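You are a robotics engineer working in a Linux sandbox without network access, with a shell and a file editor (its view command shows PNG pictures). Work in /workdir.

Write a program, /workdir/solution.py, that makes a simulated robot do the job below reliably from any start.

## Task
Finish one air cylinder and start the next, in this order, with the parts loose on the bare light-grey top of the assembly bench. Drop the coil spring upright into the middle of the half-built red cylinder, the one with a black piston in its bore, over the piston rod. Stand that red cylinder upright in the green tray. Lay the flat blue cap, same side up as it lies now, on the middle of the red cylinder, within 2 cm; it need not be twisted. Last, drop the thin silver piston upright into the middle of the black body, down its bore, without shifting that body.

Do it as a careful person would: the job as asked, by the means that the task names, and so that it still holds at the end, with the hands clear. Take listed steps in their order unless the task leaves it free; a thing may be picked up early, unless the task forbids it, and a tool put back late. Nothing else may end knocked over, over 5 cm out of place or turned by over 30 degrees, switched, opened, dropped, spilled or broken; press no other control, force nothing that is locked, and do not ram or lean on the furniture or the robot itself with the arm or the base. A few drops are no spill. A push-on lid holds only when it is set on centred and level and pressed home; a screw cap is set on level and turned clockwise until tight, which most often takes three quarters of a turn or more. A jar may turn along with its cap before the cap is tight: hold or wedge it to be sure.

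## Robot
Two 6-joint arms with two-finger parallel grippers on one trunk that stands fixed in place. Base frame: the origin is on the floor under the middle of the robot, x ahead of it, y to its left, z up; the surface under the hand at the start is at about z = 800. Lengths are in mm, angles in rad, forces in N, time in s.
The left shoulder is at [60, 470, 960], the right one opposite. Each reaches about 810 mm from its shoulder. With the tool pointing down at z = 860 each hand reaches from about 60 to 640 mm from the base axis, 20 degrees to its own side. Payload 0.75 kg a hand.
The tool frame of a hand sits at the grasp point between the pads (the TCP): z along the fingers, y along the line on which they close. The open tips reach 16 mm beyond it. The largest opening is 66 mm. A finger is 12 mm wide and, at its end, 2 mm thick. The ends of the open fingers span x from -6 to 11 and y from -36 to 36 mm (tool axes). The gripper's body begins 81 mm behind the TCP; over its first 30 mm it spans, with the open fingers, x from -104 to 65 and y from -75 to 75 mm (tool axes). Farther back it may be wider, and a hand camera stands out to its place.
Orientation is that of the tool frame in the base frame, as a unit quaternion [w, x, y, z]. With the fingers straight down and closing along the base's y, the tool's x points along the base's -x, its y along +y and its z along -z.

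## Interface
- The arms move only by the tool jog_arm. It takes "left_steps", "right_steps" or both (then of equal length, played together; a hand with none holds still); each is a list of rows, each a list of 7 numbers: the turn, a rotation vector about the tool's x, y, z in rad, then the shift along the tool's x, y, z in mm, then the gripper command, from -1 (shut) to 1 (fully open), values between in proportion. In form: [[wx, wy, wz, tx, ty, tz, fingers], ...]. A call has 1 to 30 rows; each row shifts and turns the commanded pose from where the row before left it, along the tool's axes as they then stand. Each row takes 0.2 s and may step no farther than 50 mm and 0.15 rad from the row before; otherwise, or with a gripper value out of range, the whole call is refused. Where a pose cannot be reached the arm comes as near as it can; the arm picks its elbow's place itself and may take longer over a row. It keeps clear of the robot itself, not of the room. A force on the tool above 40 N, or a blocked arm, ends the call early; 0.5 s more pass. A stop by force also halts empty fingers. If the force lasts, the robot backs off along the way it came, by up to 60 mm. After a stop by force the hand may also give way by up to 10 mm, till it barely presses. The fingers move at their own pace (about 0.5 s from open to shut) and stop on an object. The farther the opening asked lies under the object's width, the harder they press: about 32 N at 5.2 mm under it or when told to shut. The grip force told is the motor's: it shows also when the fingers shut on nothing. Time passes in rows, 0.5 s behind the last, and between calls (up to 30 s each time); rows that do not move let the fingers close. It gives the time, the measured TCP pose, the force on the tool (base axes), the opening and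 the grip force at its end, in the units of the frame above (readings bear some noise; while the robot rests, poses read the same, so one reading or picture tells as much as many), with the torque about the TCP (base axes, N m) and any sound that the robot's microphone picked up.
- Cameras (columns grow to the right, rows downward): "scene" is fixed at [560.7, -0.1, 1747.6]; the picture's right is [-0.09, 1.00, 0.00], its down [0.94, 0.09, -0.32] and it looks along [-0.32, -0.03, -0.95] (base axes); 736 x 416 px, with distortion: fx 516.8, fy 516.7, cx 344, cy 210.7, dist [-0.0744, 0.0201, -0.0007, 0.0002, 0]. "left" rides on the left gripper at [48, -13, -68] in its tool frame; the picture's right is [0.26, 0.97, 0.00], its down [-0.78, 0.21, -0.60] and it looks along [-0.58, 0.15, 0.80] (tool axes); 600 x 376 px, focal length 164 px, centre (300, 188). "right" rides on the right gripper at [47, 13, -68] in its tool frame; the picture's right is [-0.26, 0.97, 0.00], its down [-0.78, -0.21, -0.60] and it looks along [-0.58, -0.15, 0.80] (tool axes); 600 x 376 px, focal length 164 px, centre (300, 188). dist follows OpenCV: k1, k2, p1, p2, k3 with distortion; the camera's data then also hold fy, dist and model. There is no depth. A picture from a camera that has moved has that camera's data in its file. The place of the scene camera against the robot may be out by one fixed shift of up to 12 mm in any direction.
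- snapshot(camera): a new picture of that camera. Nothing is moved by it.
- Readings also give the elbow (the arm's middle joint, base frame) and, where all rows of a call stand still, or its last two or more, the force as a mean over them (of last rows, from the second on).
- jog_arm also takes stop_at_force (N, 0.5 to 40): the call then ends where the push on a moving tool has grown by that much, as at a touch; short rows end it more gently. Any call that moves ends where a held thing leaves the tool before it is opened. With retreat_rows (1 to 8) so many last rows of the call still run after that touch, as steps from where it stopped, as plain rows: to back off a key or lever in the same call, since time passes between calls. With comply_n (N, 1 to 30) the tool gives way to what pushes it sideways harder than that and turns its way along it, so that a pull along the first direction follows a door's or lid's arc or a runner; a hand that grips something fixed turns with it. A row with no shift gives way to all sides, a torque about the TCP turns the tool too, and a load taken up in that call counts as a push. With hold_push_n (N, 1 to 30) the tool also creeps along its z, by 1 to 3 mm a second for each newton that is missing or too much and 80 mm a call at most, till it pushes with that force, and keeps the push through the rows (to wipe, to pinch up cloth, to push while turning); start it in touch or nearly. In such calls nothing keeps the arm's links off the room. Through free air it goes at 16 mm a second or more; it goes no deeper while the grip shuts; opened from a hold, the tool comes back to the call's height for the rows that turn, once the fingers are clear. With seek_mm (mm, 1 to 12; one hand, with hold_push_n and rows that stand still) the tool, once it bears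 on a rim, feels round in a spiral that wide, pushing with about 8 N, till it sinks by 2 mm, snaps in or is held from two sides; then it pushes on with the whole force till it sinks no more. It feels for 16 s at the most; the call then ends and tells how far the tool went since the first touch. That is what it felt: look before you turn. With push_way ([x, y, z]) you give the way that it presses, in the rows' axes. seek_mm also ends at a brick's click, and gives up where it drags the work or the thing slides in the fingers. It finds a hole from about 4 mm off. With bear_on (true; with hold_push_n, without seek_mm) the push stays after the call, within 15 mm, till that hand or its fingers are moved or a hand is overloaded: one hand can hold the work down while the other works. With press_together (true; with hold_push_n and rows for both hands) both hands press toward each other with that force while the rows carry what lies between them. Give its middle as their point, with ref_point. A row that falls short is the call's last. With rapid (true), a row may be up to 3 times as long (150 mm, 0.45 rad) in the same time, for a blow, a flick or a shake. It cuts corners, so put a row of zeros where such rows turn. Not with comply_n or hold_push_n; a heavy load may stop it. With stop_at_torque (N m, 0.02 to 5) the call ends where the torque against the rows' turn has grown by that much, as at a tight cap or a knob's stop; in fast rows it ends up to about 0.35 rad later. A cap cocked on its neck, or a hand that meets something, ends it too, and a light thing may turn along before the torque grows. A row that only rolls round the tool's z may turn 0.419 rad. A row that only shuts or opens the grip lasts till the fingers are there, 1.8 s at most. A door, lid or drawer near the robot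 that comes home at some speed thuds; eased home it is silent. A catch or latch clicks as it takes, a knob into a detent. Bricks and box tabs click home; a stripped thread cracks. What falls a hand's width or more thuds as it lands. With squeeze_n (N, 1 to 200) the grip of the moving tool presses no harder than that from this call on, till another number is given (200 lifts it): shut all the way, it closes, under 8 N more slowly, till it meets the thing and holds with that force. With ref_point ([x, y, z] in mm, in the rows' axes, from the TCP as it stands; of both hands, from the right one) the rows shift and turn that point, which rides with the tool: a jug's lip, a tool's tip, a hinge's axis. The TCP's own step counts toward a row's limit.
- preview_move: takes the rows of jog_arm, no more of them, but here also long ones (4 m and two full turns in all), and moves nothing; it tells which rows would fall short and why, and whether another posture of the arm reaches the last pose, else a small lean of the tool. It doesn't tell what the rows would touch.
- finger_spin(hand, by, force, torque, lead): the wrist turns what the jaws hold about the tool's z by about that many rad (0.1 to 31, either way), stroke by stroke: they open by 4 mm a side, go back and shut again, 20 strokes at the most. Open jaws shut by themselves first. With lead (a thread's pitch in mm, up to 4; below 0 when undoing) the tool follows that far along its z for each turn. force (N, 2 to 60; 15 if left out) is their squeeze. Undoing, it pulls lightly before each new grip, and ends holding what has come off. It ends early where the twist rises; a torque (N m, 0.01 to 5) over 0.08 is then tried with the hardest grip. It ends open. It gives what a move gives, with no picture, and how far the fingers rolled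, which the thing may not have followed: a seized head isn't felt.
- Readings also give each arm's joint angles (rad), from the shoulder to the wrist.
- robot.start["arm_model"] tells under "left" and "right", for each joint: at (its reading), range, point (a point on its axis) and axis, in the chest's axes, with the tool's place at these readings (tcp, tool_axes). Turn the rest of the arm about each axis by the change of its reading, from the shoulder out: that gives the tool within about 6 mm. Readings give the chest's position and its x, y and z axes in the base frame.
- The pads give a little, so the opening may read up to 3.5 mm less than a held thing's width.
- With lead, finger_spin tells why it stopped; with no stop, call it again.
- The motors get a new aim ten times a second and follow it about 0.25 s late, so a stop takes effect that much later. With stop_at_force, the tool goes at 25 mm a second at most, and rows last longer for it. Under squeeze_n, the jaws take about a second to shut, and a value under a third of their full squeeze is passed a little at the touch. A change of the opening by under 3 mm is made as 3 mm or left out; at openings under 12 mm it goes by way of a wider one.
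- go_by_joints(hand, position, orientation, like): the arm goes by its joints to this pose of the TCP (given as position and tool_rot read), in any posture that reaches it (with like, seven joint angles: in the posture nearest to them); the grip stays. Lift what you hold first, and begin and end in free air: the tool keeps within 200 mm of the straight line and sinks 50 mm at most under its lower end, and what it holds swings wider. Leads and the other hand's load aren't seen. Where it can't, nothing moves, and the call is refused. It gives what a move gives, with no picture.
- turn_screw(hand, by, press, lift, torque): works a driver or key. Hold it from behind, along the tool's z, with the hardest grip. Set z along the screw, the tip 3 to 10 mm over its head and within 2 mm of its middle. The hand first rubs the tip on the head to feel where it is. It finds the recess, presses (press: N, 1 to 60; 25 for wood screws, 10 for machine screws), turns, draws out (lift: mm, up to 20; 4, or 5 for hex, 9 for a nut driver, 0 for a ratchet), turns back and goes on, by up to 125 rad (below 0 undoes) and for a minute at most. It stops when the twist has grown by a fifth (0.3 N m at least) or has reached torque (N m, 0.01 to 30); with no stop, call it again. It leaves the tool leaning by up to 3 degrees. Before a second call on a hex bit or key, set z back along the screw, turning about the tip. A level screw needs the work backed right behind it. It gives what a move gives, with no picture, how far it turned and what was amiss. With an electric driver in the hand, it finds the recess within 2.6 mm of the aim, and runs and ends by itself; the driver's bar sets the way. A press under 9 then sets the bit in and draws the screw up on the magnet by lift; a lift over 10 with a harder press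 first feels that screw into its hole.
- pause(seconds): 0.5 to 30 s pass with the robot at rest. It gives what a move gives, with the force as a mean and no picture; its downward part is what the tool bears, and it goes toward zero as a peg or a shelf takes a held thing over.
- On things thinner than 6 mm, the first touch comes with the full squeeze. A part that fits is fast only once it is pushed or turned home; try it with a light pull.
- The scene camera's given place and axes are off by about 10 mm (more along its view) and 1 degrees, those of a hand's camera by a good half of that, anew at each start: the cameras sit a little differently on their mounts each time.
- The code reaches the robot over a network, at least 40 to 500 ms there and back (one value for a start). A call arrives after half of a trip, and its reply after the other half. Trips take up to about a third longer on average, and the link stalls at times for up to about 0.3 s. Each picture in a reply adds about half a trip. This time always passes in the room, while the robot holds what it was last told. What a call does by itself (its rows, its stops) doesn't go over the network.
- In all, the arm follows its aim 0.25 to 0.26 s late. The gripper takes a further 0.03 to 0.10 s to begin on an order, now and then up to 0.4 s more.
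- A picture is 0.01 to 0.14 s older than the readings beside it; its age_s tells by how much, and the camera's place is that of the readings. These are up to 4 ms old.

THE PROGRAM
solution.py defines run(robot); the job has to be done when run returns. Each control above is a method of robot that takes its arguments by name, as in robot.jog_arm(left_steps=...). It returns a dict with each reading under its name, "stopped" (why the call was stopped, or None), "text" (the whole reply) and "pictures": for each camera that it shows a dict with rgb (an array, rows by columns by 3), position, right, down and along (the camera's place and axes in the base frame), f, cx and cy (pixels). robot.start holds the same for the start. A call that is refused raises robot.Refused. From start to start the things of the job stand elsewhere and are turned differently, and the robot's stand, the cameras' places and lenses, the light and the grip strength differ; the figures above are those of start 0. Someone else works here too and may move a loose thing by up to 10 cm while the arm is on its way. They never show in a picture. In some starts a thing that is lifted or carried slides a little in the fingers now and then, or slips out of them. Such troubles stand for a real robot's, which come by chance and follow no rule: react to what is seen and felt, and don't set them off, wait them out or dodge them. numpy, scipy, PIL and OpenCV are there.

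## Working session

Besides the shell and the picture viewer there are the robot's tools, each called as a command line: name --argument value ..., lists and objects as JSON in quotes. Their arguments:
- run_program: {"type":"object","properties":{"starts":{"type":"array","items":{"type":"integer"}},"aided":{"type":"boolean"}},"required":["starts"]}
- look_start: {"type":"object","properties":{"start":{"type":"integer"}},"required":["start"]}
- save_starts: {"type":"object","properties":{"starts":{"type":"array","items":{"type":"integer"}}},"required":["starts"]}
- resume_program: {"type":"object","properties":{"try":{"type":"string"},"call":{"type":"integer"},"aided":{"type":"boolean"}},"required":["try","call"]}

Start 0 reads:
clock: 0.0
left_position: [311.6, 168.6, 1051.0]
left_tool_rot: [-0.004, 0.001, 1.0, 0.004]
left_force: [-0.1, 0.7, -0.5]
left_moment: [0.0, -0.01, 0.01]
left_gripper_width: 65.9
left_finger_force: 0.1
left_joint angles: [0.874, 0.12, 0.0, 1.452, 0.002, 1.583, 0.873]
left_elbow: [121.0, 396.9, 1250.7]
right_position: [339.1, -100.7, 1023.6]
right_tool_rot: [-0.003, 0.001, 1.0, -0.004]
right_force: [0.4, -0.4, 0.5]
right_moment: [-0.02, 0.03, 0.04]
right_gripper_width: 65.9
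right_finger_force: 0.0
right_joint angles: [0.923, 0.375, 0.0, 1.175, 0.0, 1.602, 0.925]
right_elbow: [160.0, -338.0, 1216.9]
chest position: [0.0, 0.1, 960.1]
chest axes: [[1.0, -0.0002, 0.0], [0.0002, 1.0, 0.0], [0.0, 0.0, 1.0]]
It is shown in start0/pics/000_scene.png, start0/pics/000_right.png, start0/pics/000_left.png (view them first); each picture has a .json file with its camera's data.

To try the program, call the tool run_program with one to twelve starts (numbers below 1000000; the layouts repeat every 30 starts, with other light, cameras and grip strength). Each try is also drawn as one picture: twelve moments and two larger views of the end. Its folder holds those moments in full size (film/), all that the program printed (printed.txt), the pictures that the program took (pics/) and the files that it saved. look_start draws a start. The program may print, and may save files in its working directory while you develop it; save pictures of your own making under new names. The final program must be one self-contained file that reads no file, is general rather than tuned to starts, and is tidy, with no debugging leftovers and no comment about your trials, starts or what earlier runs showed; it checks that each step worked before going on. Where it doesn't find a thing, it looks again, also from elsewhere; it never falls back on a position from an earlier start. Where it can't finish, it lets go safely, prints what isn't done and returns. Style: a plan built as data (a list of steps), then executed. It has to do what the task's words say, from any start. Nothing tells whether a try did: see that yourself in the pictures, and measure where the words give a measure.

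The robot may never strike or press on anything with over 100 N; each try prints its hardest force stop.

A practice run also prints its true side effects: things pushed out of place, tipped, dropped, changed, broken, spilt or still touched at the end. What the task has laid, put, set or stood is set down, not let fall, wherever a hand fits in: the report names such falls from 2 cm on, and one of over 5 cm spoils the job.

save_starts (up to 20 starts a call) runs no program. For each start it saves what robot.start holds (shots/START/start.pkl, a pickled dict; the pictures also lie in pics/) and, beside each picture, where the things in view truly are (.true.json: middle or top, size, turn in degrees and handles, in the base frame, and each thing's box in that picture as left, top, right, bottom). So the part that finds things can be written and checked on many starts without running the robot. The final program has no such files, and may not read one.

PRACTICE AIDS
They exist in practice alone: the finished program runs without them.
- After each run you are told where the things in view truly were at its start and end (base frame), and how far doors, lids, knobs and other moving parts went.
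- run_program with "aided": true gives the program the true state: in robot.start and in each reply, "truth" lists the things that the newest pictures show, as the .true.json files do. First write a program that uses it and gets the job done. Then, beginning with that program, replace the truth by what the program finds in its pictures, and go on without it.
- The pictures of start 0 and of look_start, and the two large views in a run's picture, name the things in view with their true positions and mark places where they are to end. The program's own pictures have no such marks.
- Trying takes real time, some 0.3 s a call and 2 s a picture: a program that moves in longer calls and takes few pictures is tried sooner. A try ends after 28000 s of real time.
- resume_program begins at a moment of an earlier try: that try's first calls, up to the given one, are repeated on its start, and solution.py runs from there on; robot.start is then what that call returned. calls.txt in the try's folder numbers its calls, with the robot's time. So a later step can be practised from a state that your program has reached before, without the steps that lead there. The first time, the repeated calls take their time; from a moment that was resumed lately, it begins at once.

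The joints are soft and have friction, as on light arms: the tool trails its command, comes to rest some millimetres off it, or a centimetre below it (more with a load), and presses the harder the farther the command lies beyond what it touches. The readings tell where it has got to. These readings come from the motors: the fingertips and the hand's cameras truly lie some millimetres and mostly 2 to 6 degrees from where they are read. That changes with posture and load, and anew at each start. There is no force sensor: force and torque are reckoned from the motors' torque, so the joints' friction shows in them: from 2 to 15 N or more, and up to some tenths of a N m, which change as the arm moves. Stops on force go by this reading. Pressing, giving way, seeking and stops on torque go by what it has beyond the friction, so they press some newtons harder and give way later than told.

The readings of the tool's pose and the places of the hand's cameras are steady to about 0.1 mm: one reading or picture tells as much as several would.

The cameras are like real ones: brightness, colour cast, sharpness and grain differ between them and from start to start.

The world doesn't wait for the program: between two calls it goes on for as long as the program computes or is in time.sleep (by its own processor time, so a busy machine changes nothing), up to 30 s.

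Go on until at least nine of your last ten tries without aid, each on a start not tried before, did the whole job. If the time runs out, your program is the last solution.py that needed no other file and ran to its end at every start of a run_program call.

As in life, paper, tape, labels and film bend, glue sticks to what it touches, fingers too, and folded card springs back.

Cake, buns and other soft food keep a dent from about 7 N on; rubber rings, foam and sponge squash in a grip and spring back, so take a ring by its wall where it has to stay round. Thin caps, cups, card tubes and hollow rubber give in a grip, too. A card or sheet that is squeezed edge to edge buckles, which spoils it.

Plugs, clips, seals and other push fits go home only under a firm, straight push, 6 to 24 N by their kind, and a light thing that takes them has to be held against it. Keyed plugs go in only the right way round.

```bash
cd /workdir && ls -laR . | head -50 && cat start0/pics/*.json; nproc; python3 -c "import cv2, scipy, numpy; print(cv2.__version__, scipy.__version__, numpy.__version__)"
```

```text
.:
total 16
drwxr-xr-x  4 agent agent 4096 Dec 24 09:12 .
drwxr-xr-x 22 root  root  4096 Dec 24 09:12 ..
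drwxr-xr-x  2 agent agent 4096 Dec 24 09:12 pics
drwxr-xr-x  3 agent agent 4096 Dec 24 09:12 start0

./pics:
total 8
drwxr-xr-x 2 agent agent 4096 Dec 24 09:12 .
drwxr-xr-x 4 agent agent 4096 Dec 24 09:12 ..

./start0:
total 12
drwxr-xr-x 3 agent agent 4096 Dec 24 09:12 .
drwxr-xr-x 4 agent agent 4096 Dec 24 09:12 ..
drwxr-xr-x 2 agent agent 4096 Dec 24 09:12 pics

./start0/pics:
total 1084
drwxr-xr-x 2 agent agent   4096 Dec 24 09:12 .
drwxr-xr-x 3 agent agent   4096 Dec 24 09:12 ..
-rw-r--r-- 1 agent agent    190 Jan  1  1970 000_left.json
-rw-r--r-- 1 agent agent 312916 Jan  1  1970 000_left.png
-rw-r--r-- 1 agent agent    197 Jan  1  1970 000_right.json
-rw-r--r-- 1 agent agent 316227 Jan  1  1970 000_right.png
-rw-r--r-- 1 agent agent    271 Jan  1  1970 000_scene.json
-rw-r--r-- 1 agent agent 452591 Jan  1  1970 000_scene.png
{"position": [264.1, 156.1, 1118.3], "right": [-0.2551, 0.9668, 0.0099], "down": [0.781, 0.2, 0.5916], "along": [0.57, 0.1587, -0.8061], "f": 163.7, "cx": 300.0, "cy": 188.0, "age_s": 0.043}{"position": [291.0, -88.0, 1092.4], "right": [0.2563, 0.9665, -0.0112], "down": [0.7794, -0.1998, 0.5938], "along": [0.5716, -0.1609, -0.8046], "f": 163.7, "cx": 300.0, "cy": 188.0, "age_s": 0.04}{"position": [560.7, -0.1, 1747.6], "right": [-0.0898, 0.996, 0.0], "down": [0.9426, 0.085, -0.3228], "along": [-0.3215, -0.029, -0.9465], "f": 516.8, "cx": 344.0, "cy": 210.7, "fy": 516.7, "dist": [-0.0744, 0.0201, -0.0007, 0.0002, 0], "model": "radial", "age_s": 0.042}2
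4.12.0 1.16.1 2.3.5
```

View /workdir/start0/pics/000_scene.png

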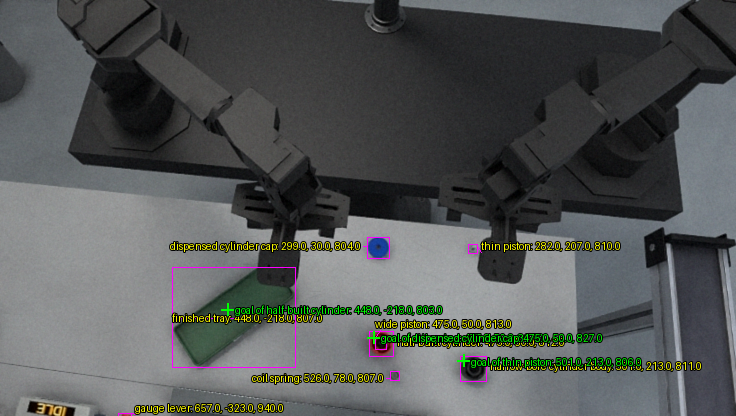

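View /workdir/start0/pics/000_right.png

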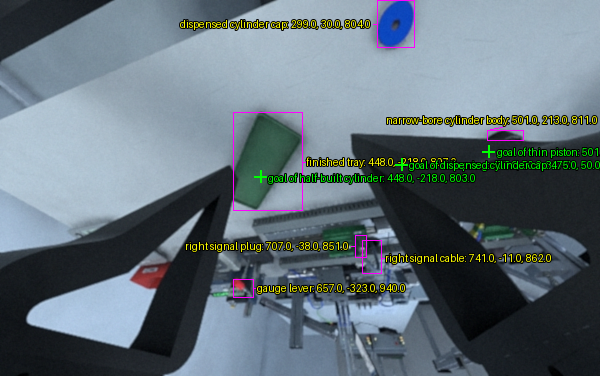

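View /workdir/start0/pics/000_left.png

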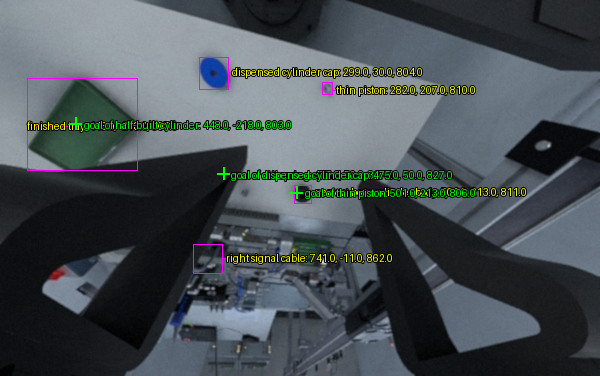

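save_starts --starts '[0,1,2,3,4,5,6,7,8,9,10,11,12,13,14,15,16,17,18,19]'

```text
shots/0: start.pkl, pics/000_scene.true.json, pics/000_right.true.json, pics/000_left.true.json
shots/1: start.pkl, pics/000_scene.true.json, pics/000_right.true.json, pics/000_left.true.json
shots/2: start.pkl, pics/000_scene.true.json, pics/000_right.true.json, pics/000_left.true.json
shots/3: start.pkl, pics/000_scene.true.json, pics/000_right.true.json, pics/000_left.true.json
shots/4: start.pkl, pics/000_scene.true.json, pics/000_right.true.json, pics/000_left.true.json
shots/5: start.pkl, pics/000_scene.true.json, pics/000_right.true.json, pics/000_left.true.json
shots/6: start.pkl, pics/000_scene.true.json, pics/000_right.true.json, pics/000_left.true.json
shots/7: start.pkl, pics/000_scene.true.json, pics/000_right.true.json, pics/000_left.true.json
shots/8: start.pkl, pics/000_scene.true.json, pics/000_right.true.json, pics/000_left.true.json
shots/9: start.pkl, pics/000_scene.true.json, pics/000_right.true.json, pics/000_left.true.json
shots/10: start.pkl, pics/000_scene.true.json, pics/000_right.true.json, pics/000_left.true.json
shots/11: start.pkl, pics/000_scene.true.json, pics/000_right.true.json, pics/000_left.true.json
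shots/12: start.pkl, pics/000_scene.true.json, pics/000_right.true.json, pics/000_left.true.json
shots/13: start.pkl, pics/000_scene.true.json, pics/000_right.true.json, pics/000_left.true.json
shots/14: start.pkl, pics/000_scene.true.json, pics/000_right.true.json, pics/000_left.true.json
shots/15: start.pkl, pics/000_scene.true.json, pics/000_right.true.json, pics/000_left.true.json
shots/16: start.pkl, pics/000_scene.true.json, pics/000_right.true.json, pics/000_left.true.json
shots/17: start.pkl, pics/000_scene.true.json, pics/000_right.true.json, pics/000_left.true.json
shots/18: start.pkl, pics/000_scene.true.json, pics/000_right.true.json, pics/000_left.true.json
shots/19: start.pkl, pics/000_scene.true.json, pics/000_right.true.json, pics/000_left.true.json
```

```bash
cd /workdir && ls shots/0 shots/0/pics && cat shots/0/pics/000_scene.true.json && python3 -c "
import pickle
d=pickle.load(open('shots/0/start.pkl','rb'))
for k,v in d.items():
    if k=='pictures':
        for c,p in v.items(): print(c,{a:(b.shape if a=='rgb' else b) for a,b in p.items()})
    else: print(k,repr(v))
"
```

```text
shots/0:
pics
start.pkl

shots/0/pics:
000_left.json
000_left.png
000_left.true.json
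000_right.json
000_right.png
000_right.true.json
000_scene.json
000_scene.png
000_scene.true.json
{"time_s": 0.0, "things": [{"name": "coil spring", "centre": [526.0, 78.0, 807.0], "size": [15.0, 15.0, 14.0], "yaw": -141.0, "tilt": 0, "foot_top_z": [800.0, 814.0], "box": [390, 371, 399, 380]}, {"name": "half-built cylinder", "centre": [475.0, 50.0, 812.0], "size": [40.0, 40.0, 25.0], "yaw": -90.0, "tilt": 0, "foot_top_z": [800.0, 825.0], "box": [369, 331, 393, 356]}, {"name": "finished tray", "top": [448.0, -218.0, 803.0], "size": [205.0, 74.0], "yaw": 133.0}, {"name": "dispensed cylinder cap", "centre": [299.0, 30.0, 804.0], "size": [40.0, 40.0, 8.0], "yaw": 59.0, "tilt": 0, "foot_top_z": [800.0, 808.0], "box": [367, 237, 389, 258]}, {"name": "thin piston", "centre": [282.0, 207.0, 810.0], "size": [16.0, 16.0, 21.0], "yaw": -44.0, "tilt": 0, "foot_top_z": [800.0, 821.0], "box": [468, 244, 477, 253]}, {"name": "narrow-bore cylinder body", "centre": [501.0, 213.0, 811.0], "size": [40.0, 40.0, 22.0], "yaw": 100.0, "tilt": 0, "foot_top_z": [800.0, 822.0], "box": [460, 356, 486, 381]}, {"name": "finished tray", "centre": [448.0, -218.0, 807.0], "size": [215.0, 84.0, 14.0], "yaw": 133.0, "tilt": 0, "foot_top_z": [800.0, 814.0], "box": [172, 267, 295, 367]}, {"name": "wide piston", "centre": [475.0, 50.0, 813.0], "size": [20.0, 20.0, 21.0], "yaw": -105.0, "tilt": 0, "foot_top_z": [803.0, 824.0], "box": [375, 338, 386, 349]}, {"name": "gauge lever", "centre": [657.0, -323.0, 940.0], "handles": [[645.0, -323.0, 940.0]], "moves": "turns", "axis": [0.0, 1.0, 0.0], "pivot": [706.0, -323.0, 940.0], "now": -0.0, "shut_open": [0.0, 55.0], "box": [118, 413, 131, 439]}, {"name": "right signal plug", "centre": [707.0, -38.0, 851.0], "size": [15.0, 54.0, 47.0], "yaw": -90.0, "tilt": 0, "foot_top_z":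 [828.0, 874.0]}, {"name": "right signal cable", "centre": [741.0, -11.0, 862.0], "corners": [[772.0, -1.0, 794.0], [768.0, 0.0, 804.0], [707.0, -38.0, 875.0], [707.0, -38.0, 875.0]], "top_z": 905.0}]}stopped None
text 'clock: 0.0\nleft_position: [311.6, 168.6, 1051.0]\nleft_tool_rot: [-0.004, 0.001, 1.0, 0.004]\nleft_force: [-0.1, 0.7, -0.5]\nleft_moment: [0.0, -0.01, 0.01]\nleft_gripper_width: 65.9\nleft_finger_force: 0.1\nleft_joint angles: [0.874, 0.12, 0.0, 1.452, 0.002, 1.583, 0.873]\nleft_elbow: [121.0, 396.9, 1250.7]\nright_position: [339.1, -100.7, 1023.6]\nright_tool_rot: [-0.003, 0.001, 1.0, -0.004]\nright_force: [0.4, -0.4, 0.5]\nright_moment: [-0.02, 0.03, 0.04]\nright_gripper_width: 65.9\nright_finger_force: 0.0\nright_joint angles: [0.923, 0.375, 0.0, 1.175, 0.0, 1.602, 0.925]\nright_elbow: [160.0, -338.0, 1216.9]\nchest position: [0.0, 0.1, 960.1]\nchest axes: [[1.0, -0.0002, 0.0], [0.0002, 1.0, 0.0], [0.0, 0.0, 1.0]]'
clock 0.0
left_position [311.6, 168.6, 1051.0]
left_tool_rot [-0.004, 0.001, 1.0, 0.004]
left_force [-0.1, 0.7, -0.5]
left_moment [0.0, -0.01, 0.01]
left_gripper_width 65.9
left_finger_force 0.1
left_joint angles [0.874, 0.12, 0.0, 1.452, 0.002, 1.583, 0.873]
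left_elbow [121.0, 396.9, 1250.7]
right_position [339.1, -100.7, 1023.6]
right_tool_rot [-0.003, 0.001, 1.0, -0.004]
right_force [0.4, -0.4, 0.5]
right_moment [-0.02, 0.03, 0.04]
right_gripper_width 65.9
right_finger_force 0.0
right_joint angles [0.923, 0.375, 0.0, 1.175, 0.0, 1.602, 0.925]
right_elbow [160.0, -338.0, 1216.9]
chest position [0.0, 0.1, 960.1]
chest axes [[1.0, -0.0002, 0.0], [0.0002, 1.0, 0.0], [0.0, 0.0, 1.0]]
scene {'position': array([ 5.6070e+02, -1.0000e-01,  1.7476e+03]), 'right': array([-0.0898,  0.996 ,  0.    ]), 'down': array([ 0.9426,  0.085 , -0.3228]), 'along': array([-0.3215, -0.029 , -0.9465]), 'f': 516.8, 'cx': 344.0, 'cy': 210.7, 'fy': 516.7, 'dist': array([-0.0744,  0.0201, -0.0007,  0.0002,  0.    ]), 'model': 'radial', 'age_s': 0.042, 'rgb': (416, 736, 3)}
right {'position': array([ 291. ,  -88. , 1092.4]), 'right': array([ 0.2563,  0.9665, -0.0112]), 'down': array([ 0.7794, -0.1998,  0.5938]), 'along': array([ 0.5716, -0.1609, -0.8046]), 'f': 163.7, 'cx': 300.0, 'cy': 188.0, 'age_s': 0.04, 'rgb': (376, 600, 3)}
left {'position': array([ 264.1,  156.1, 1118.3]), 'right': array([-0.2551,  0.9668,  0.0099]), 'down': array([0.781 , 0.2   , 0.5916]), 'along': array([ 0.57  ,  0.1587, -0.8061]), 'f': 163.7, 'cx': 300.0, 'cy': 188.0, 'age_s': 0.043, 'rgb': (376, 600, 3)}
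arm_model {'left': {'at': [0.87493, 0.11956, 0.0, 1.45176, 0.0014, 1.58284, 0.87232], 'range': [[-3.05433, 3.05433], [-1.81514, 1.22173], [0.0, 0.0], [0.03491, 3.10669], [-3.05433, 3.05433], [-1.8326, 2.19911], [-3.05433, 3.05433]], 'point': [[60.0, 470.0, -48.0], [60.0, 470.0, 0.0], [60.0, 470.0, 0.0], [120.9, 397.1, 290.7], [249.1, 243.7, 290.6], [313.2, 166.9, 290.6], [312.2, 167.8, 185.9]], 'axis': [[0.0, 0.0, -1.0], [0.7675, 0.6411, 0.0], [0.0, 0.0, 0.0], [0.7675, 0.6411, 0.0], [-0.6411, 0.7675, 0.0005], [0.7675, 0.6411, -0.0014], [0.009, -0.0087, 0.9999]], 'slides': [False, False, False, False, False, False, False], 'tcp': [311.5, 168.6, 90.9], 'tool_axes': [[-1.0, 0.0018, 0.0083], [0.0018, 1.0, 0.0087], [-0.0083, 0.0087, -0.9999]]}, 'right': {'at': [0.9238, 0.37525, 0.0, 1.17513, -0.00017, 1.60256, 0.9245], 'range': [[-3.05433, 3.05433], [-1.81514, 1.22173], [0.0, 0.0], [0.03491, 3.10669], [-3.05433, 3.05433], [-1.8326, 2.19911], [-3.05433, 3.05433]], 'point': [[60.0, -470.0, -48.1], [60.0, -470.0, 0.0], [60.0, -470.0, 0.0], [159.7, -338.1, 257.3], [280.2, -178.5, 261.4], [340.5, -98.8, 263.4], [339.8, -99.7, 158.7]], 'axis': [[0.0, 0.0, 1.0], [-0.7978, 0.6029, 0.0], [0.0, 0.0, 0.0], [-0.7978, 0.6029, 0.0], [0.6027, 0.7977, 0.0204], [-0.7978, 0.6029, -0.0001], [-0.0068, -0.0092, -0.9999]], 'slides': [False, False, False, False, False, False, False], 'tcp': [339.2, -100.6, 63.7], 'tool_axes': [[-1.0, 0.0016, 0.006], [0.0015, 1.0, -0.0092], [-0.006, -0.0092, -0.9999]]}}
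```

save_starts --starts '[20,21,22,23,24,25,26,27,28,29,30,31,32,33,34,35,36,37,38,39]'

```text
shots/20: start.pkl, pics/000_scene.true.json, pics/000_right.true.json, pics/000_left.true.json
shots/21: start.pkl, pics/000_scene.true.json, pics/000_right.true.json, pics/000_left.true.json
shots/22: start.pkl, pics/000_scene.true.json, pics/000_right.true.json, pics/000_left.true.json
shots/23: start.pkl, pics/000_scene.true.json, pics/000_right.true.json, pics/000_left.true.json
shots/24: start.pkl, pics/000_scene.true.json, pics/000_right.true.json, pics/000_left.true.json
shots/25: start.pkl, pics/000_scene.true.json, pics/000_right.true.json, pics/000_left.true.json
shots/26: start.pkl, pics/000_scene.true.json, pics/000_right.true.json, pics/000_left.true.json
shots/27: start.pkl, pics/000_scene.true.json, pics/000_right.true.json, pics/000_left.true.json
shots/28: start.pkl, pics/000_scene.true.json, pics/000_right.true.json, pics/000_left.true.json
shots/29: start.pkl, pics/000_scene.true.json, pics/000_right.true.json, pics/000_left.true.json
shots/30: start.pkl, pics/000_scene.true.json, pics/000_right.true.json, pics/000_left.true.json
shots/31: start.pkl, pics/000_scene.true.json, pics/000_right.true.json, pics/000_left.true.json
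shots/32: start.pkl, pics/000_scene.true.json, pics/000_right.true.json, pics/000_left.true.json
shots/33: start.pkl, pics/000_scene.true.json, pics/000_right.true.json, pics/000_left.true.json
shots/34: start.pkl, pics/000_scene.true.json, pics/000_right.true.json, pics/000_left.true.json
shots/35: start.pkl, pics/000_scene.true.json, pics/000_right.true.json, pics/000_left.true.json
shots/36: start.pkl, pics/000_scene.true.json, pics/000_right.true.json, pics/000_left.true.json
shots/37: start.pkl, pics/000_scene.true.json, pics/000_right.true.json, pics/000_left.true.json
shots/38: start.pkl, pics/000_scene.true.json, pics/000_right.true.json, pics/000_left.true.json
shots/39: start.pkl, pics/000_scene.true.json, pics/000_right.true.json, pics/000_left.true.json
```

```bash
cd /workdir && mkdir -p dev && cat > dev/tab.py <<'E'
import json,pickle,glob,numpy as np
names=['coil spring','half-built cylinder','dispensed cylinder cap','thin piston','narrow-bore cylinder body','finished tray','wide piston']
for s in range(40):
    T={}
    for f in glob.glob(f'shots/{s}/pics/*.true.json'):
        for t in json.load(open(f))['things']:
            if 'centre' in t: T[t['name']]=t
    d=pickle.load(open(f'shots/{s}/start.pkl','rb'))
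    print(s,' | '.join((f"{n[:6]} {T[n]['centre'][0]:.0f},{T[n]['centre'][1]:.0f} {T[n]['size'] if n!='x' else ''} t{T[n]['tilt']} z{T[n]['foot_top_z'][0]:.0f}".replace('.0','') if n in T else n+' ---') for n in names), [n for n in T if n not in names])
    print('     ',d['left_position'],d['right_position'],d['chest position'],d['pictures']['scene']['position'],d['pictures']['scene']['along'],d['pictures']['scene']['f'],d['pictures']['left']['f'])
E
python3 dev/tab.py
```

```text
0 coil s 526,78 [15, 15, 14] t0 z800 | half-b 475,50 [40, 40, 25] t0 z800 | dispen 299,30 [40, 40, 8] t0 z800 | thin p 282,207 [16, 16, 21] t0 z800 | narrow 501,213 [40, 40, 22] t0 z800 | finish 448,-218 [215, 84, 14] t0 z800 | wide p 475,50 [20, 20, 21] t0 z803 ['gauge lever', 'right signal plug', 'right signal cable']
      [311.6, 168.6, 1051.0] [339.1, -100.7, 1023.6] [0.0, 0.1, 960.1] [ 5.6070e+02 -1.0000e-01  1.7476e+03] [-0.3215 -0.029  -0.9465] 516.8 163.7
1 coil s 587,287 [15, 15, 14] t0 z800 | half-b 475,188 [40, 40, 25] t0 z800 | dispen 290,146 [40, 40, 8] t0 z800 | thin p 344,320 [16, 16, 21] t0 z800 | narrow 428,393 [40, 40, 22] t0 z800 | finish 437,22 [215, 84, 14] t0 z800 | wide p 475,188 [20, 20, 21] t0 z803 ['wide-bore cylinder body', 'left plug front thumb screw', 'right plug front thumb screw', 'left signal plug', 'right signal plug', 'left plug rear thumb screw', 'left signal cable', 'right signal cable']
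      [380.0, 446.5, 1005.9] [353.8, 1.3, 973.1] [-0.1, 0.2, 960.0] [ 137.   331.3 1667.8] [ 0.2856 -0.269  -0.9198] 550.5 163.7
2 coil s 530,-171 [15, 15, 14] t0 z800 | half-b 475,-161 [40, 40, 25] t0 z800 | dispen 492,-224 [40, 40, 8] t0 z800 | thin p 365,42 [16, 16, 21] t0 z800 | narrow 519,-33 [40, 40, 22] t0 z800 | finish 525,-468 [215, 84, 14] t0 z800 | wide p 475,-161 [20, 20, 21] t0 z803 ['gauge lever', 'gauge zero key', 'right plug front thumb screw', 'gauge foot', 'right signal plug', 'leak tester guard', 'hold-down pad', 'right signal cable']
      [353.9, 2.4, 973.5] [414.0, -361.3, 1060.3] [0.1, 0.1, 959.8] [1095.  -127.3 1420.9] [-0.8089 -0.1399 -0.571 ] 550.5 163.7
3 coil s 503,410 [15, 15, 14] t0 z800 | half-b 425,205 [40, 40, 25] t0 z800 | dispen 278,143 [40, 40, 8] t0 z800 | thin p 367,208 [16, 16, 21] t0 z800 | narrow 397,411 [40, 40, 22] t0 z800 | finish 432,-31 [215, 84, 14] t0 z800 | wide p 425,205 [20, 20, 21] t0 z803 ['right plug front thumb screw', 'right signal plug', 'wide-bore cylinder body', 'left plug front thumb screw', 'right signal cable', 'left signal plug']
      [304.1, 403.8, 1101.3] [285.2, 46.8, 972.8] [0.0, -0.0, 960.0] [-278.1  347.  1466.9] [ 0.7557 -0.2297 -0.6133] 550.5 163.7
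4 coil s 354,223 [15, 15, 14] t0 z800 | half-b 425,212 [40, 40, 25] t0 z800 | dispen 262,226 [40, 40, 8] t0 z800 | thin p 215,385 [16, 16, 21] t0 z800 | narrow 352,398 [40, 40, 22] t0 z800 | finish 417,-19 [215, 84, 14] t0 z800 | wide p 425,212 [20, 20, 21] t0 z803 ['wide-bore cylinder body', 'right signal plug', 'left signal plug', 'workpiece pallet', 'left signal cable', 'right signal cable', 'gauge lever']
      [354.6, 443.9, 1097.4] [288.8, 22.4, 998.1] [0.1, -0.0, 960.0] [ 516.7  116.  1721.7] [-0.3121  0.0245 -0.9497] 468.2 163.7
5 coil s 334,45 [15, 15, 14] t0 z800 | half-b 360,-23 [40, 40, 25] t0 z800 | dispen 290,-127 [40, 40, 8] t0 z800 | thin p 263,-57 [16, 16, 21] t0 z800 | narrow 418,143 [40, 40, 22] t0 z800 | finish 455,-339 [215, 84, 14] t0 z800 | wide p 360,-23 [20, 20, 21] t0 z803 ['gauge lever', 'gauge zero key', 'gauge foot', 'right signal plug']
      [286.3, 47.6, 1054.8] [355.4, -220.8, 1022.7] [-0.0, 0.1, 960.0] [ 559.8   77.1 1756.7] [-0.2904 -0.1925 -0.9374] 550.5 163.7
6 coil s 410,-176 [15, 15, 14] t0 z800 | half-b 475,-163 [40, 40, 25] t0 z800 | dispen 290,-299 [40, 40, 8] t0 z800 | thin p 523,-30 [16, 16, 21] t0 z800 | narrow 561,90 [40, 40, 22] t0 z800 | finish 464,-314 [215, 84, 14] t0 z800 | wide p 475,-163 [20, 20, 21] t0 z803 ['gauge lever', 'right signal plug', 'gauge zero key', 'right signal cable']
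      [347.7, 69.9, 1029.7] [314.0, -277.3, 1083.4] [0.0, -0.1, 960.1] [ 621.6  -34.6 1725.9] [-0.3484 -0.0929 -0.9327] 448.9 163.7
7 coil s 453,77 [15, 15, 14] t0 z800 | half-b 494,-23 [40, 40, 25] t0 z800 | dispen 310,-176 [40, 40, 8] t0 z800 | thin p 333,1 [16, 16, 21] t0 z800 | narrow 436,161 [40, 40, 22] t0 z800 | finish 489,-290 [215, 84, 14] t0 z800 | wide p 494,-23 [20, 20, 21] t0 z803 ['gauge lever']
      [348.0, 688.2, 961.6] [323.3, -144.5, 1021.9] [-0.1, 0.0, 960.0] [ 559.   262.6 1970.1] [-0.1922 -0.2949 -0.936 ] 550.5 163.7
8 coil s 475,8 [15, 15, 14] t0 z800 | half-b 475,-58 [40, 40, 25] t0 z800 | dispen 305,-87 [40, 40, 8] t0 z800 | thin p 269,115 [16, 16, 21] t0 z800 | narrow 435,122 [40, 40, 22] t0 z800 | finish 470,-234 [215, 84, 14] t0 z800 | wide p 475,-58 [20, 20, 21] t0 z803 ['left signal plug', 'wide-bore cylinder body', 'left signal cable']
      [326.8, 136.9, 997.4] [267.0, -113.4, 1081.0] [-0.1, 0.1, 960.1] [ 235.8   85.5 1761.9] [ 0.06   -0.1711 -0.9834] 468.6 163.7
9 coil s 541,164 [15, 15, 14] t0 z800 | half-b 525,-22 [40, 40, 25] t0 z800 | dispen 471,-140 [40, 40, 8] t0 z800 | thin p 531,34 [16, 16, 21] t0 z800 | narrow 460,174 [40, 40, 22] t0 z800 | finish 540,-297 [215, 84, 14] t0 z800 | wide p 525,-22 [20, 20, 21] t0 z803 ['gauge lever', 'wide-bore cylinder body']
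      [333.7, 709.3, 1029.2] [320.3, -150.9, 1030.2] [-0.2, -0.2, 960.1] [ 793.8  288.2 1911.2] [-0.4197 -0.1127 -0.9006] 528.3 163.7
10 coil s 399,26 [15, 15, 14] t0 z800 | half-b 475,-53 [40, 40, 25] t0 z800 | dispen 412,-176 [40, 40, 8] t0 z800 | thin p 383,191 [16, 16, 21] t0 z800 | narrow 421,100 [40, 40, 22] t0 z800 | finish 548,-263 [215, 84, 14] t0 z800 | wide p 475,-53 [20, 20, 21] t0 z803 ['left plug front thumb screw', 'right signal plug']
      [328.9, 132.3, 1013.8] [263.9, -120.6, 1070.1] [0.1, -0.0, 960.0] [ 339.7   37.  1767.7] [-0.0097 -0.1624 -0.9867] 476.6 163.7
11 coil s 546,204 [15, 15, 14] t0 z800 | half-b 475,83 [40, 40, 25] t0 z800 | dispen 353,118 [40, 40, 8] t0 z800 | thin p 331,221 [16, 16, 21] t0 z800 | narrow 459,165 [40, 40, 22] t0 z800 | finish 496,-171 [215, 84, 14] t0 z800 | wide p 475,83 [20, 20, 21] t0 z803 ['gauge lever', 'right signal plug', 'left signal plug', 'right signal cable']
      [348.5, 231.8, 1068.0] [341.4, -94.1, 1021.5] [0.1, -0.1, 959.9] [ 645.    25.  1706.9] [-0.3701 -0.0355 -0.9283] 534.2 163.7
12 coil s 444,-32 [15, 15, 14] t0 z800 | half-b 337,-23 [40, 40, 25] t0 z800 | dispen 336,-209 [40, 40, 8] t0 z800 | thin p 354,154 [16, 16, 21] t0 z800 | narrow 310,84 [40, 40, 22] t0 z800 | finish 470,-304 [215, 84, 14] t0 z800 | wide p 337,-23 [20, 20, 21] t0 z803 ['gauge lever', 'right signal plug', 'right signal cable']
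      [341.4, 94.4, 1034.2] [307.2, -175.4, 1087.6] [0.1, 0.1, 960.0] [  34.7   31.7 2099.9] [ 0.2216 -0.0922 -0.9708] 550.5 163.7
13 coil s 599,35 [15, 15, 14] t0 z800 | half-b 525,24 [40, 40, 25] t0 z800 | dispen 484,-150 [40, 40, 8] t0 z800 | thin p 342,136 [16, 16, 21] t0 z800 | narrow 442,216 [40, 40, 22] t0 z800 | finish 590,-155 [215, 84, 14] t0 z800 | wide p 525,24 [20, 20, 21] t0 z803 ['gauge lever', 'right plug front thumb screw']
      [363.9, 206.7, 1054.3] [334.5, -114.7, 1006.8] [0.1, 0.0, 960.0] [ 597.2  124.  1738.6] [-0.2686 -0.1524 -0.9511] 550.5 163.7
14 coil s 442,207 [15, 15, 14] t0 z800 | half-b 475,81 [40, 40, 25] t0 z800 | dispen 301,-92 [40, 40, 8] t0 z800 | thin p 348,148 [16, 16, 21] t0 z800 | narrow 425,152 [40, 40, 22] t0 z800 | finish 435,-102 [215, 84, 14] t0 z800 | wide p 475,81 [20, 20, 21] t0 z803 ['left plug front thumb screw', 'wide-bore cylinder body', 'left signal plug', 'left signal cable', 'workpiece pallet', 'right plug front thumb screw', 'right signal plug', 'right signal cable']
      [458.7, 312.3, 1003.7] [349.8, -53.9, 997.3] [-0.2, 0.1, 959.9] [ 356.8  239.  1729.6] [-0.0728 -0.2771 -0.9581] 550.5 163.7
15 coil s 530,-303 [15, 15, 14] t0 z800 | half-b 475,-262 [40, 40, 25] t0 z800 | dispen 305,-319 [40, 40, 8] t0 z800 | thin p 463,-171 [16, 16, 21] t0 z800 | narrow 548,27 [40, 40, 22] t0 z800 | finish 578,-483 [215, 84, 14] t0 z800 | wide p 475,-262 [20, 20, 21] t0 z803 ['gauge lever', 'gauge foot', 'leak tester guard', 'right signal plug', 'test key']
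      [288.2, -30.2, 973.8] [355.8, -381.1, 1016.1] [0.0, -0.2, 960.1] [ 281.  -324.3 1866. ] [ 0.1656  0.1289 -0.9777] 517.5 163.7
16 coil s 482,122 [15, 15, 14] t0 z800 | half-b 525,60 [40, 40, 25] t0 z800 | dispen 422,-62 [40, 40, 8] t0 z800 | thin p 399,37 [16, 16, 21] t0 z800 | narrow 511,254 [40, 40, 22] t0 z800 | finish 516,-176 [215, 84, 14] t0 z800 | wide p 525,60 [20, 20, 21] t0 z803 ['gauge lever']
      [314.2, 164.4, 1095.4] [323.8, -143.8, 1034.4] [0.0, -0.0, 959.9] [ 422.   117.4 1755. ] [-0.0232 -0.1083 -0.9938] 469.3 163.7
17 coil s 528,57 [15, 15, 14] t0 z800 | half-b 344,-23 [40, 40, 25] t0 z800 | dispen 400,-50 [40, 40, 8] t0 z800 | thin p 361,80 [16, 16, 21] t0 z800 | narrow 445,248 [40, 40, 22] t0 z800 | finish 345,-271 [215, 84, 14] t0 z800 | wide p 344,-23 [20, 20, 21] t0 z803 []
      [304.7, 181.2, 1084.3] [264.1, -119.6, 1086.5] [-0.2, -0.0, 959.8] [ 589.8  -78.9 1710.4] [-0.3532  0.102  -0.93  ] 550.5 163.7
18 coil s 590,257 [15, 15, 14] t0 z800 | half-b 525,86 [40, 40, 25] t0 z800 | dispen 397,-41 [40, 40, 8] t0 z800 | thin p 434,97 [16, 16, 21] t0 z800 | narrow 508,194 [40, 40, 22] t0 z800 | finish 497,-189 [215, 84, 14] t0 z800 | wide p 525,86 [20, 20, 21] t0 z803 ['gauge lever', 'right signal plug']
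      [364.9, 204.0, 1039.4] [337.9, -105.0, 975.1] [-0.1, -0.0, 960.0] [ 508.2  167.2 1742.9] [-0.0783 -0.1532 -0.9851] 459.4 163.7
19 coil s 511,-42 [15, 15, 14] t0 z800 | half-b 475,-88 [40, 40, 25] t0 z800 | dispen 357,-79 [40, 40, 8] t0 z800 | thin p 265,12 [16, 16, 21] t0 z800 | narrow 363,103 [40, 40, 22] t0 z800 | finish 565,-413 [215, 84, 14] t0 z800 | wide p 475,-88 [20, 20, 21] t0 z803 ['gauge lever', 'right plug front thumb screw', 'gauge foot', 'right signal plug', 'leak tester guard', 'right signal cable', 'test key']
      [349.3, 55.2, 973.9] [385.3, -341.7, 1058.3] [-0.0, 0.3, 960.0] [ -88.8 -606.3 1639.8] [ 0.4723  0.513  -0.7168] 550.5 163.7
20 coil s 434,91 [15, 15, 14] t0 z800 | half-b 475,8 [40, 40, 25] t0 z800 | dispen 457,-56 [40, 40, 8] t0 z800 | thin p 424,147 [16, 16, 21] t0 z800 | narrow 563,157 [40, 40, 22] t0 z800 | finish 471,-240 [215, 84, 14] t0 z800 | wide p 475,8 [20, 20, 21] t0 z803 ['left plug front thumb screw', 'right plug front thumb screw', 'left signal plug', 'right signal plug', 'left plug rear thumb screw', 'right signal cable', 'gauge lever', 'left signal cable']
      [394.5, 251.9, 1014.5] [279.8, -77.3, 1061.6] [0.1, 0.2, 959.9] [ 585.8  -78.3 1720.4] [-0.287   0.0776 -0.9548] 529.4 163.7
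21 coil s 493,41 [15, 15, 14] t0 z800 | half-b 525,-87 [40, 40, 25] t0 z800 | dispen 462,-194 [40, 40, 8] t0 z800 | thin p 440,-17 [16, 16, 21] t0 z800 | narrow 576,22 [40, 40, 22] t0 z800 | finish 526,-356 [215, 84, 14] t0 z800 | wide p 525,-87 [20, 20, 21] t0 z803 ['gauge lever', 'leak tester guard', 'gauge foot', 'test key', 'wide-bore cylinder body', 'parts scale', 'workpiece pallet', 'parts scale tare button']
      [366.9, 661.0, 961.8] [461.5, -371.8, 1006.4] [-0.1, 0.0, 960.0] [  56.1  111.2 1919.7] [ 0.3641  0.0148 -0.9312] 550.5 163.7
22 coil s 499,101 [15, 15, 14] t0 z800 | half-b 421,-23 [40, 40, 25] t0 z800 | dispen 272,-148 [40, 40, 8] t0 z800 | thin p 268,51 [16, 16, 21] t0 z800 | narrow 385,291 [40, 40, 22] t0 z800 | finish 438,-293 [215, 84, 14] t0 z800 | wide piston --- ['right plug front thumb screw', 'gauge lever', 'right signal plug', 'right plug rear thumb screw', 'left plug front thumb screw', 'right signal cable', 'left signal plug', 'gauge zero key']
      [336.7, 110.3, 975.3] [335.2, -114.1, 1000.6] [0.1, 0.0, 959.9] [ 840.6 -548.3 1372.8] [-0.5922  0.5448 -0.5938] 445.9 163.7
23 coil s 475,-51 [15, 15, 14] t0 z800 | half-b 475,-98 [40, 40, 25] t0 z800 | dispen 315,-193 [40, 40, 8] t0 z800 | thin p 248,12 [16, 16, 21] t0 z800 | narrow 501,126 [40, 40, 22] t0 z800 | finish 511,-378 [215, 84, 14] t0 z800 | wide p 475,-98 [20, 20, 21] t0 z803 ['gauge lever', 'right plug front thumb screw', 'right signal plug', 'right signal cable', 'gauge foot']
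      [352.5, 29.4, 973.7] [349.2, -230.6, 1025.7] [0.1, 0.0, 960.1] [ 461.4  -38.3 1827.5] [-0.1324 -0.1132 -0.9847] 444.1 163.7
24 coil s 550,23 [15, 15, 14] t0 z800 | half-b 386,-23 [40, 40, 25] t0 z800 | dispen 324,-229 [40, 40, 8] t0 z800 | thin p 319,62 [16, 16, 21] t0 z800 | narrow 424,103 [40, 40, 22] t0 z800 | finish 483,-295 [215, 84, 14] t0 z800 | wide p 386,-23 [20, 20, 21] t0 z803 ['wide-bore cylinder body']
      [357.4, 675.3, 962.4] [295.1, -195.7, 1103.0] [0.1, 0.0, 960.1] [ 158.3  153.1 1976.4] [ 0.1739  0.0083 -0.9847] 550.5 163.7
25 coil s 388,-102 [15, 15, 14] t0 z800 | half-b 475,-187 [40, 40, 25] t0 z800 | dispen 304,-372 [40, 40, 8] t0 z800 | thin p 382,44 [16, 16, 21] t0 z800 | narrow 442,-84 [40, 40, 22] t0 z800 | finish 485,-433 [215, 84, 14] t0 z800 | wide p 475,-187 [20, 20, 21] t0 z803 ['gauge lever', 'right plug front thumb screw', 'right signal plug', 'gauge zero key', 'right signal cable', 'gauge foot', 'leak tester guard']
      [354.1, -7.5, 975.7] [315.1, -415.3, 1022.2] [0.0, 0.1, 960.0] [ 446.1   63.  1724.6] [-0.1413 -0.2996 -0.9436] 548.0 163.7
26 coil s 483,-113 [15, 15, 14] t0 z800 | half-b 475,-158 [40, 40, 25] t0 z800 | dispen 331,-214 [40, 40, 8] t0 z800 | thin p 430,-58 [16, 16, 21] t0 z800 | narrow 439,97 [40, 40, 22] t0 z800 | finish 507,-442 [215, 84, 14] t0 z800 | wide p 475,-158 [20, 20, 21] t0 z803 ['gauge lever', 'right signal plug', 'gauge foot', 'leak tester guard', 'right signal cable', 'test key']
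      [351.2, 43.5, 974.0] [378.8, -370.0, 1075.4] [0.1, 0.0, 959.9] [ 381.5  -54.8 1843.4] [-0.0335 -0.099  -0.9945] 499.3 163.7
27 coil s 508,49 [15, 15, 14] t0 z800 | half-b 475,-1 [40, 40, 25] t0 z800 | dispen 347,-39 [40, 40, 8] t0 z800 | thin p 465,71 [16, 16, 21] t0 z800 | narrow 511,165 [40, 40, 22] t0 z800 | finish 448,-248 [215, 84, 14] t0 z800 | wide p 475,-1 [20, 20, 21] t0 z803 ['left plug front thumb screw', 'gauge lever', 'right signal plug', 'left signal plug', 'right signal cable']
      [324.6, 140.4, 1001.8] [326.0, -137.1, 1011.8] [0.1, 0.0, 959.9] [ 515.6  -59.2 1730.1] [-0.2616  0.0394 -0.9644] 523.4 163.7
28 coil s 455,182 [15, 15, 14] t0 z800 | half-b 525,151 [40, 40, 25] t0 z800 | dispen 354,115 [40, 40, 8] t0 z800 | thin p 449,327 [16, 16, 21] t0 z800 | narrow 614,277 [40, 40, 22] t0 z800 | finish 584,-71 [215, 84, 14] t0 z800 | wide p 525,151 [20, 20, 21] t0 z803 ['right signal plug', 'left signal plug', 'wide-bore cylinder body']
      [352.1, 312.3, 1006.7] [350.5, -46.5, 974.4] [0.0, 0.1, 959.9] [ 451.8   27.6 1772.4] [ 0.0146  0.0903 -0.9958] 459.7 163.7
29 coil s 540,-162 [15, 15, 14] t0 z800 | half-b 475,-123 [40, 40, 25] t0 z800 | dispen 308,-150 [40, 40, 8] t0 z800 | thin p 371,79 [16, 16, 21] t0 z800 | narrow 483,73 [40, 40, 22] t0 z800 | finish 471,-416 [215, 84, 14] t0 z800 | wide p 475,-123 [20, 20, 21] t0 z803 ['gauge lever', 'gauge zero key', 'gauge foot', 'leak tester guard', 'test key']
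      [288.2, 31.6, 1060.9] [397.0, -365.8, 1053.3] [-0.1, -0.2, 960.2] [ 514.8   87.8 1748.4] [-0.1951 -0.2695 -0.943 ] 518.0 163.7
30 coil s 526,78 [15, 15, 14] t0 z800 | half-b 475,50 [40, 40, 25] t0 z800 | dispen 299,30 [40, 40, 8] t0 z800 | thin p 282,207 [16, 16, 21] t0 z800 | narrow 501,213 [40, 40, 22] t0 z800 | finish 448,-218 [215, 84, 14] t0 z800 | wide p 475,50 [20, 20, 21] t0 z803 ['left signal plug', 'left signal cable']
      [355.8, 220.0, 1040.4] [285.6, -50.1, 1048.1] [0.1, -0.1, 960.2] [ 136.5  -23.8 1779.5] [ 0.2064  0.0122 -0.9784] 484.7 163.7
31 coil s 587,287 [15, 15, 14] t0 z800 | half-b 475,188 [40, 40, 25] t0 z800 | dispen 290,146 [40, 40, 8] t0 z800 | thin p 344,320 [16, 16, 21] t0 z800 | narrow 428,393 [40, 40, 22] t0 z800 | finish 437,22 [215, 84, 14] t0 z800 | wide p 475,188 [20, 20, 21] t0 z803 ['left plug front thumb screw', 'right signal plug', 'left signal plug']
      [320.5, 331.1, 1064.8] [285.9, 45.1, 972.9] [0.2, 0.2, 960.0] [ 433.4  106.  1699.4] [-0.0966  0.0755 -0.9925] 530.4 163.7
32 coil s 530,-171 [15, 15, 14] t0 z800 | half-b 475,-161 [40, 40, 25] t0 z800 | dispen 492,-224 [40, 40, 8] t0 z800 | thin p 365,42 [16, 16, 21] t0 z800 | narrow 519,-33 [40, 40, 22] t0 z800 | finish 525,-468 [215, 84, 14] t0 z800 | wide p 475,-161 [20, 20, 21] t0 z803 ['gauge lever', 'gauge zero key', 'gauge foot', 'leak tester guard', 'right plug front thumb screw', 'test key', 'right signal plug', 'right plug rear thumb screw']
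      [353.3, 22.9, 1008.4] [433.0, -370.2, 1018.7] [-0.2, 0.1, 960.0] [ 908.  -121.1 1632.2] [-0.5704 -0.1385 -0.8096] 550.5 163.7
33 coil s 503,410 [15, 15, 14] t0 z800 | half-b 425,205 [40, 40, 25] t0 z800 | dispen 278,143 [40, 40, 8] t0 z800 | thin p 367,208 [16, 16, 21] t0 z800 | narrow 397,411 [40, 40, 22] t0 z800 | finish 432,-31 [215, 84, 14] t0 z800 | wide p 425,205 [20, 20, 21] t0 z803 ['wide-bore cylinder body', 'left signal plug', 'right signal plug', 'left signal cable', 'workpiece pallet', 'right signal cable', 'gauge lever']
      [368.2, 403.5, 1105.3] [289.1, 16.5, 1007.6] [0.0, 0.0, 959.9] [ 398.4   73.8 1745.3] [-0.0282  0.1288 -0.9913] 513.6 163.7
34 coil s 354,223 [15, 15, 14] t0 z800 | half-b 425,212 [40, 40, 25] t0 z800 | dispen 262,226 [40, 40, 8] t0 z800 | thin p 215,385 [16, 16, 21] t0 z800 | narrow 352,398 [40, 40, 22] t0 z800 | finish 417,-19 [215, 84, 14] t0 z800 | wide p 425,212 [20, 20, 21] t0 z803 ['left plug front thumb screw', 'right plug front thumb screw', 'left signal plug', 'wide-bore cylinder body', 'right signal plug', 'left signal cable', 'right signal cable']
      [336.3, 360.0, 1042.8] [289.3, 13.0, 1013.1] [0.0, -0.0, 960.0] [ 223.  -142.8 1706.7] [ 0.0389  0.3814 -0.9236] 484.4 163.7
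35 coil s 334,45 [15, 15, 14] t0 z800 | half-b 360,-23 [40, 40, 25] t0 z800 | dispen 290,-127 [40, 40, 8] t0 z800 | thin p 263,-57 [16, 16, 21] t0 z800 | narrow 418,143 [40, 40, 22] t0 z800 | finish 455,-339 [215, 84, 14] t0 z800 | wide p 360,-23 [20, 20, 21] t0 z803 ['gauge lever', 'gauge zero key', 'gauge foot', 'leak tester guard', 'hold-down pad', 'right plug front thumb screw', 'right signal plug', 'right plug rear thumb screw']
      [340.4, 97.1, 974.5] [433.2, -354.8, 1050.9] [0.1, 0.1, 960.0] [1043.1  -88.  1377.8] [-0.8373 -0.0487 -0.5446] 550.5 163.7
36 coil s 410,-176 [15, 15, 14] t0 z800 | half-b 475,-163 [40, 40, 25] t0 z800 | dispen 290,-299 [40, 40, 8] t0 z800 | thin p 523,-30 [16, 16, 21] t0 z800 | narrow 561,90 [40, 40, 22] t0 z800 | finish 464,-314 [215, 84, 14] t0 z800 | wide p 475,-163 [20, 20, 21] t0 z803 ['gauge lever', 'gauge zero key', 'gauge foot', 'leak tester guard', 'right signal plug', 'test key', 'right signal cable', 'left signal plug']
      [348.2, 65.8, 1020.4] [391.2, -357.1, 1033.0] [0.1, -0.1, 960.1] [ 361.5   30.  1772.6] [-0.0523 -0.1381 -0.989 ] 478.0 163.7
37 coil s 453,77 [15, 15, 14] t0 z800 | half-b 494,-23 [40, 40, 25] t0 z800 | dispen 310,-176 [40, 40, 8] t0 z800 | thin p 333,1 [16, 16, 21] t0 z800 | narrow 436,161 [40, 40, 22] t0 z800 | finish 489,-290 [215, 84, 14] t0 z800 | wide p 494,-23 [20, 20, 21] t0 z803 ['gauge lever']
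      [326.4, 136.9, 998.5] [358.7, -215.7, 1048.7] [0.1, 0.1, 960.0] [ 578.6  -73.1 1759.6] [-0.3237 -0.0078 -0.9461] 524.0 163.7
38 coil s 475,8 [15, 15, 14] t0 z800 | half-b 475,-58 [40, 40, 25] t0 z800 | dispen 305,-87 [40, 40, 8] t0 z800 | thin p 269,115 [16, 16, 21] t0 z800 | narrow 435,122 [40, 40, 22] t0 z800 | finish 470,-234 [215, 84, 14] t0 z800 | wide p 475,-58 [20, 20, 21] t0 z803 ['left plug front thumb screw', 'right plug front thumb screw', 'wide-bore cylinder body', 'left signal plug', 'right signal plug', 'left signal cable']
      [328.4, 133.2, 1047.5] [328.9, -131.5, 1020.9] [0.0, -0.1, 960.0] [ 249.6   38.8 1771.7] [ 0.0222 -0.1232 -0.9921] 525.6 163.7
39 coil s 541,164 [15, 15, 14] t0 z800 | half-b 525,-22 [40, 40, 25] t0 z800 | dispen 471,-140 [40, 40, 8] t0 z800 | thin p 531,34 [16, 16, 21] t0 z800 | narrow 460,174 [40, 40, 22] t0 z800 | finish 540,-297 [215, 84, 14] t0 z800 | wide p 525,-22 [20, 20, 21] t0 z803 ['gauge lever']
      [331.2, 126.3, 1008.5] [320.1, -151.3, 1068.2] [0.1, 0.2, 959.8] [ 251.7 -269.8 1732.3] [ 0.2064  0.2794 -0.9377] 469.8 163.7
```

```bash
cd /workdir && cat > dev/mont.py <<'E'
import pickle,cv2,numpy as np,sys
def mont(ims,cols):
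    h=max(i.shape[0] for i in ims);w=max(i.shape[1] for i in ims)
    rows=(len(ims)+cols-1)//cols
    M=np.zeros((rows*h,cols*w,3),np.uint8)
    for k,i in enumerate(ims):
        M[k//cols*h:k//cols*h+i.shape[0],k%cols*w:k%cols*w+i.shape[1]]=i
    return M
if __name__=='__main__':
  for b in range(5):
    ims=[]
    for s in range(b*8,b*8+8):
        d=pickle.load(open(f'shots/{s}/start.pkl','rb'))
        im=d['pictures']['scene']['rgb'][:,:,::-1].copy()
        cv2.putText(im,str(s),(5,25),0,0.8,(0,255,255),2)
        ims.append(im)
    cv2.imwrite(f'dev/m{b}.png',mont(ims,2))
E
python3 dev/mont.py
```

```text
(no output)
```

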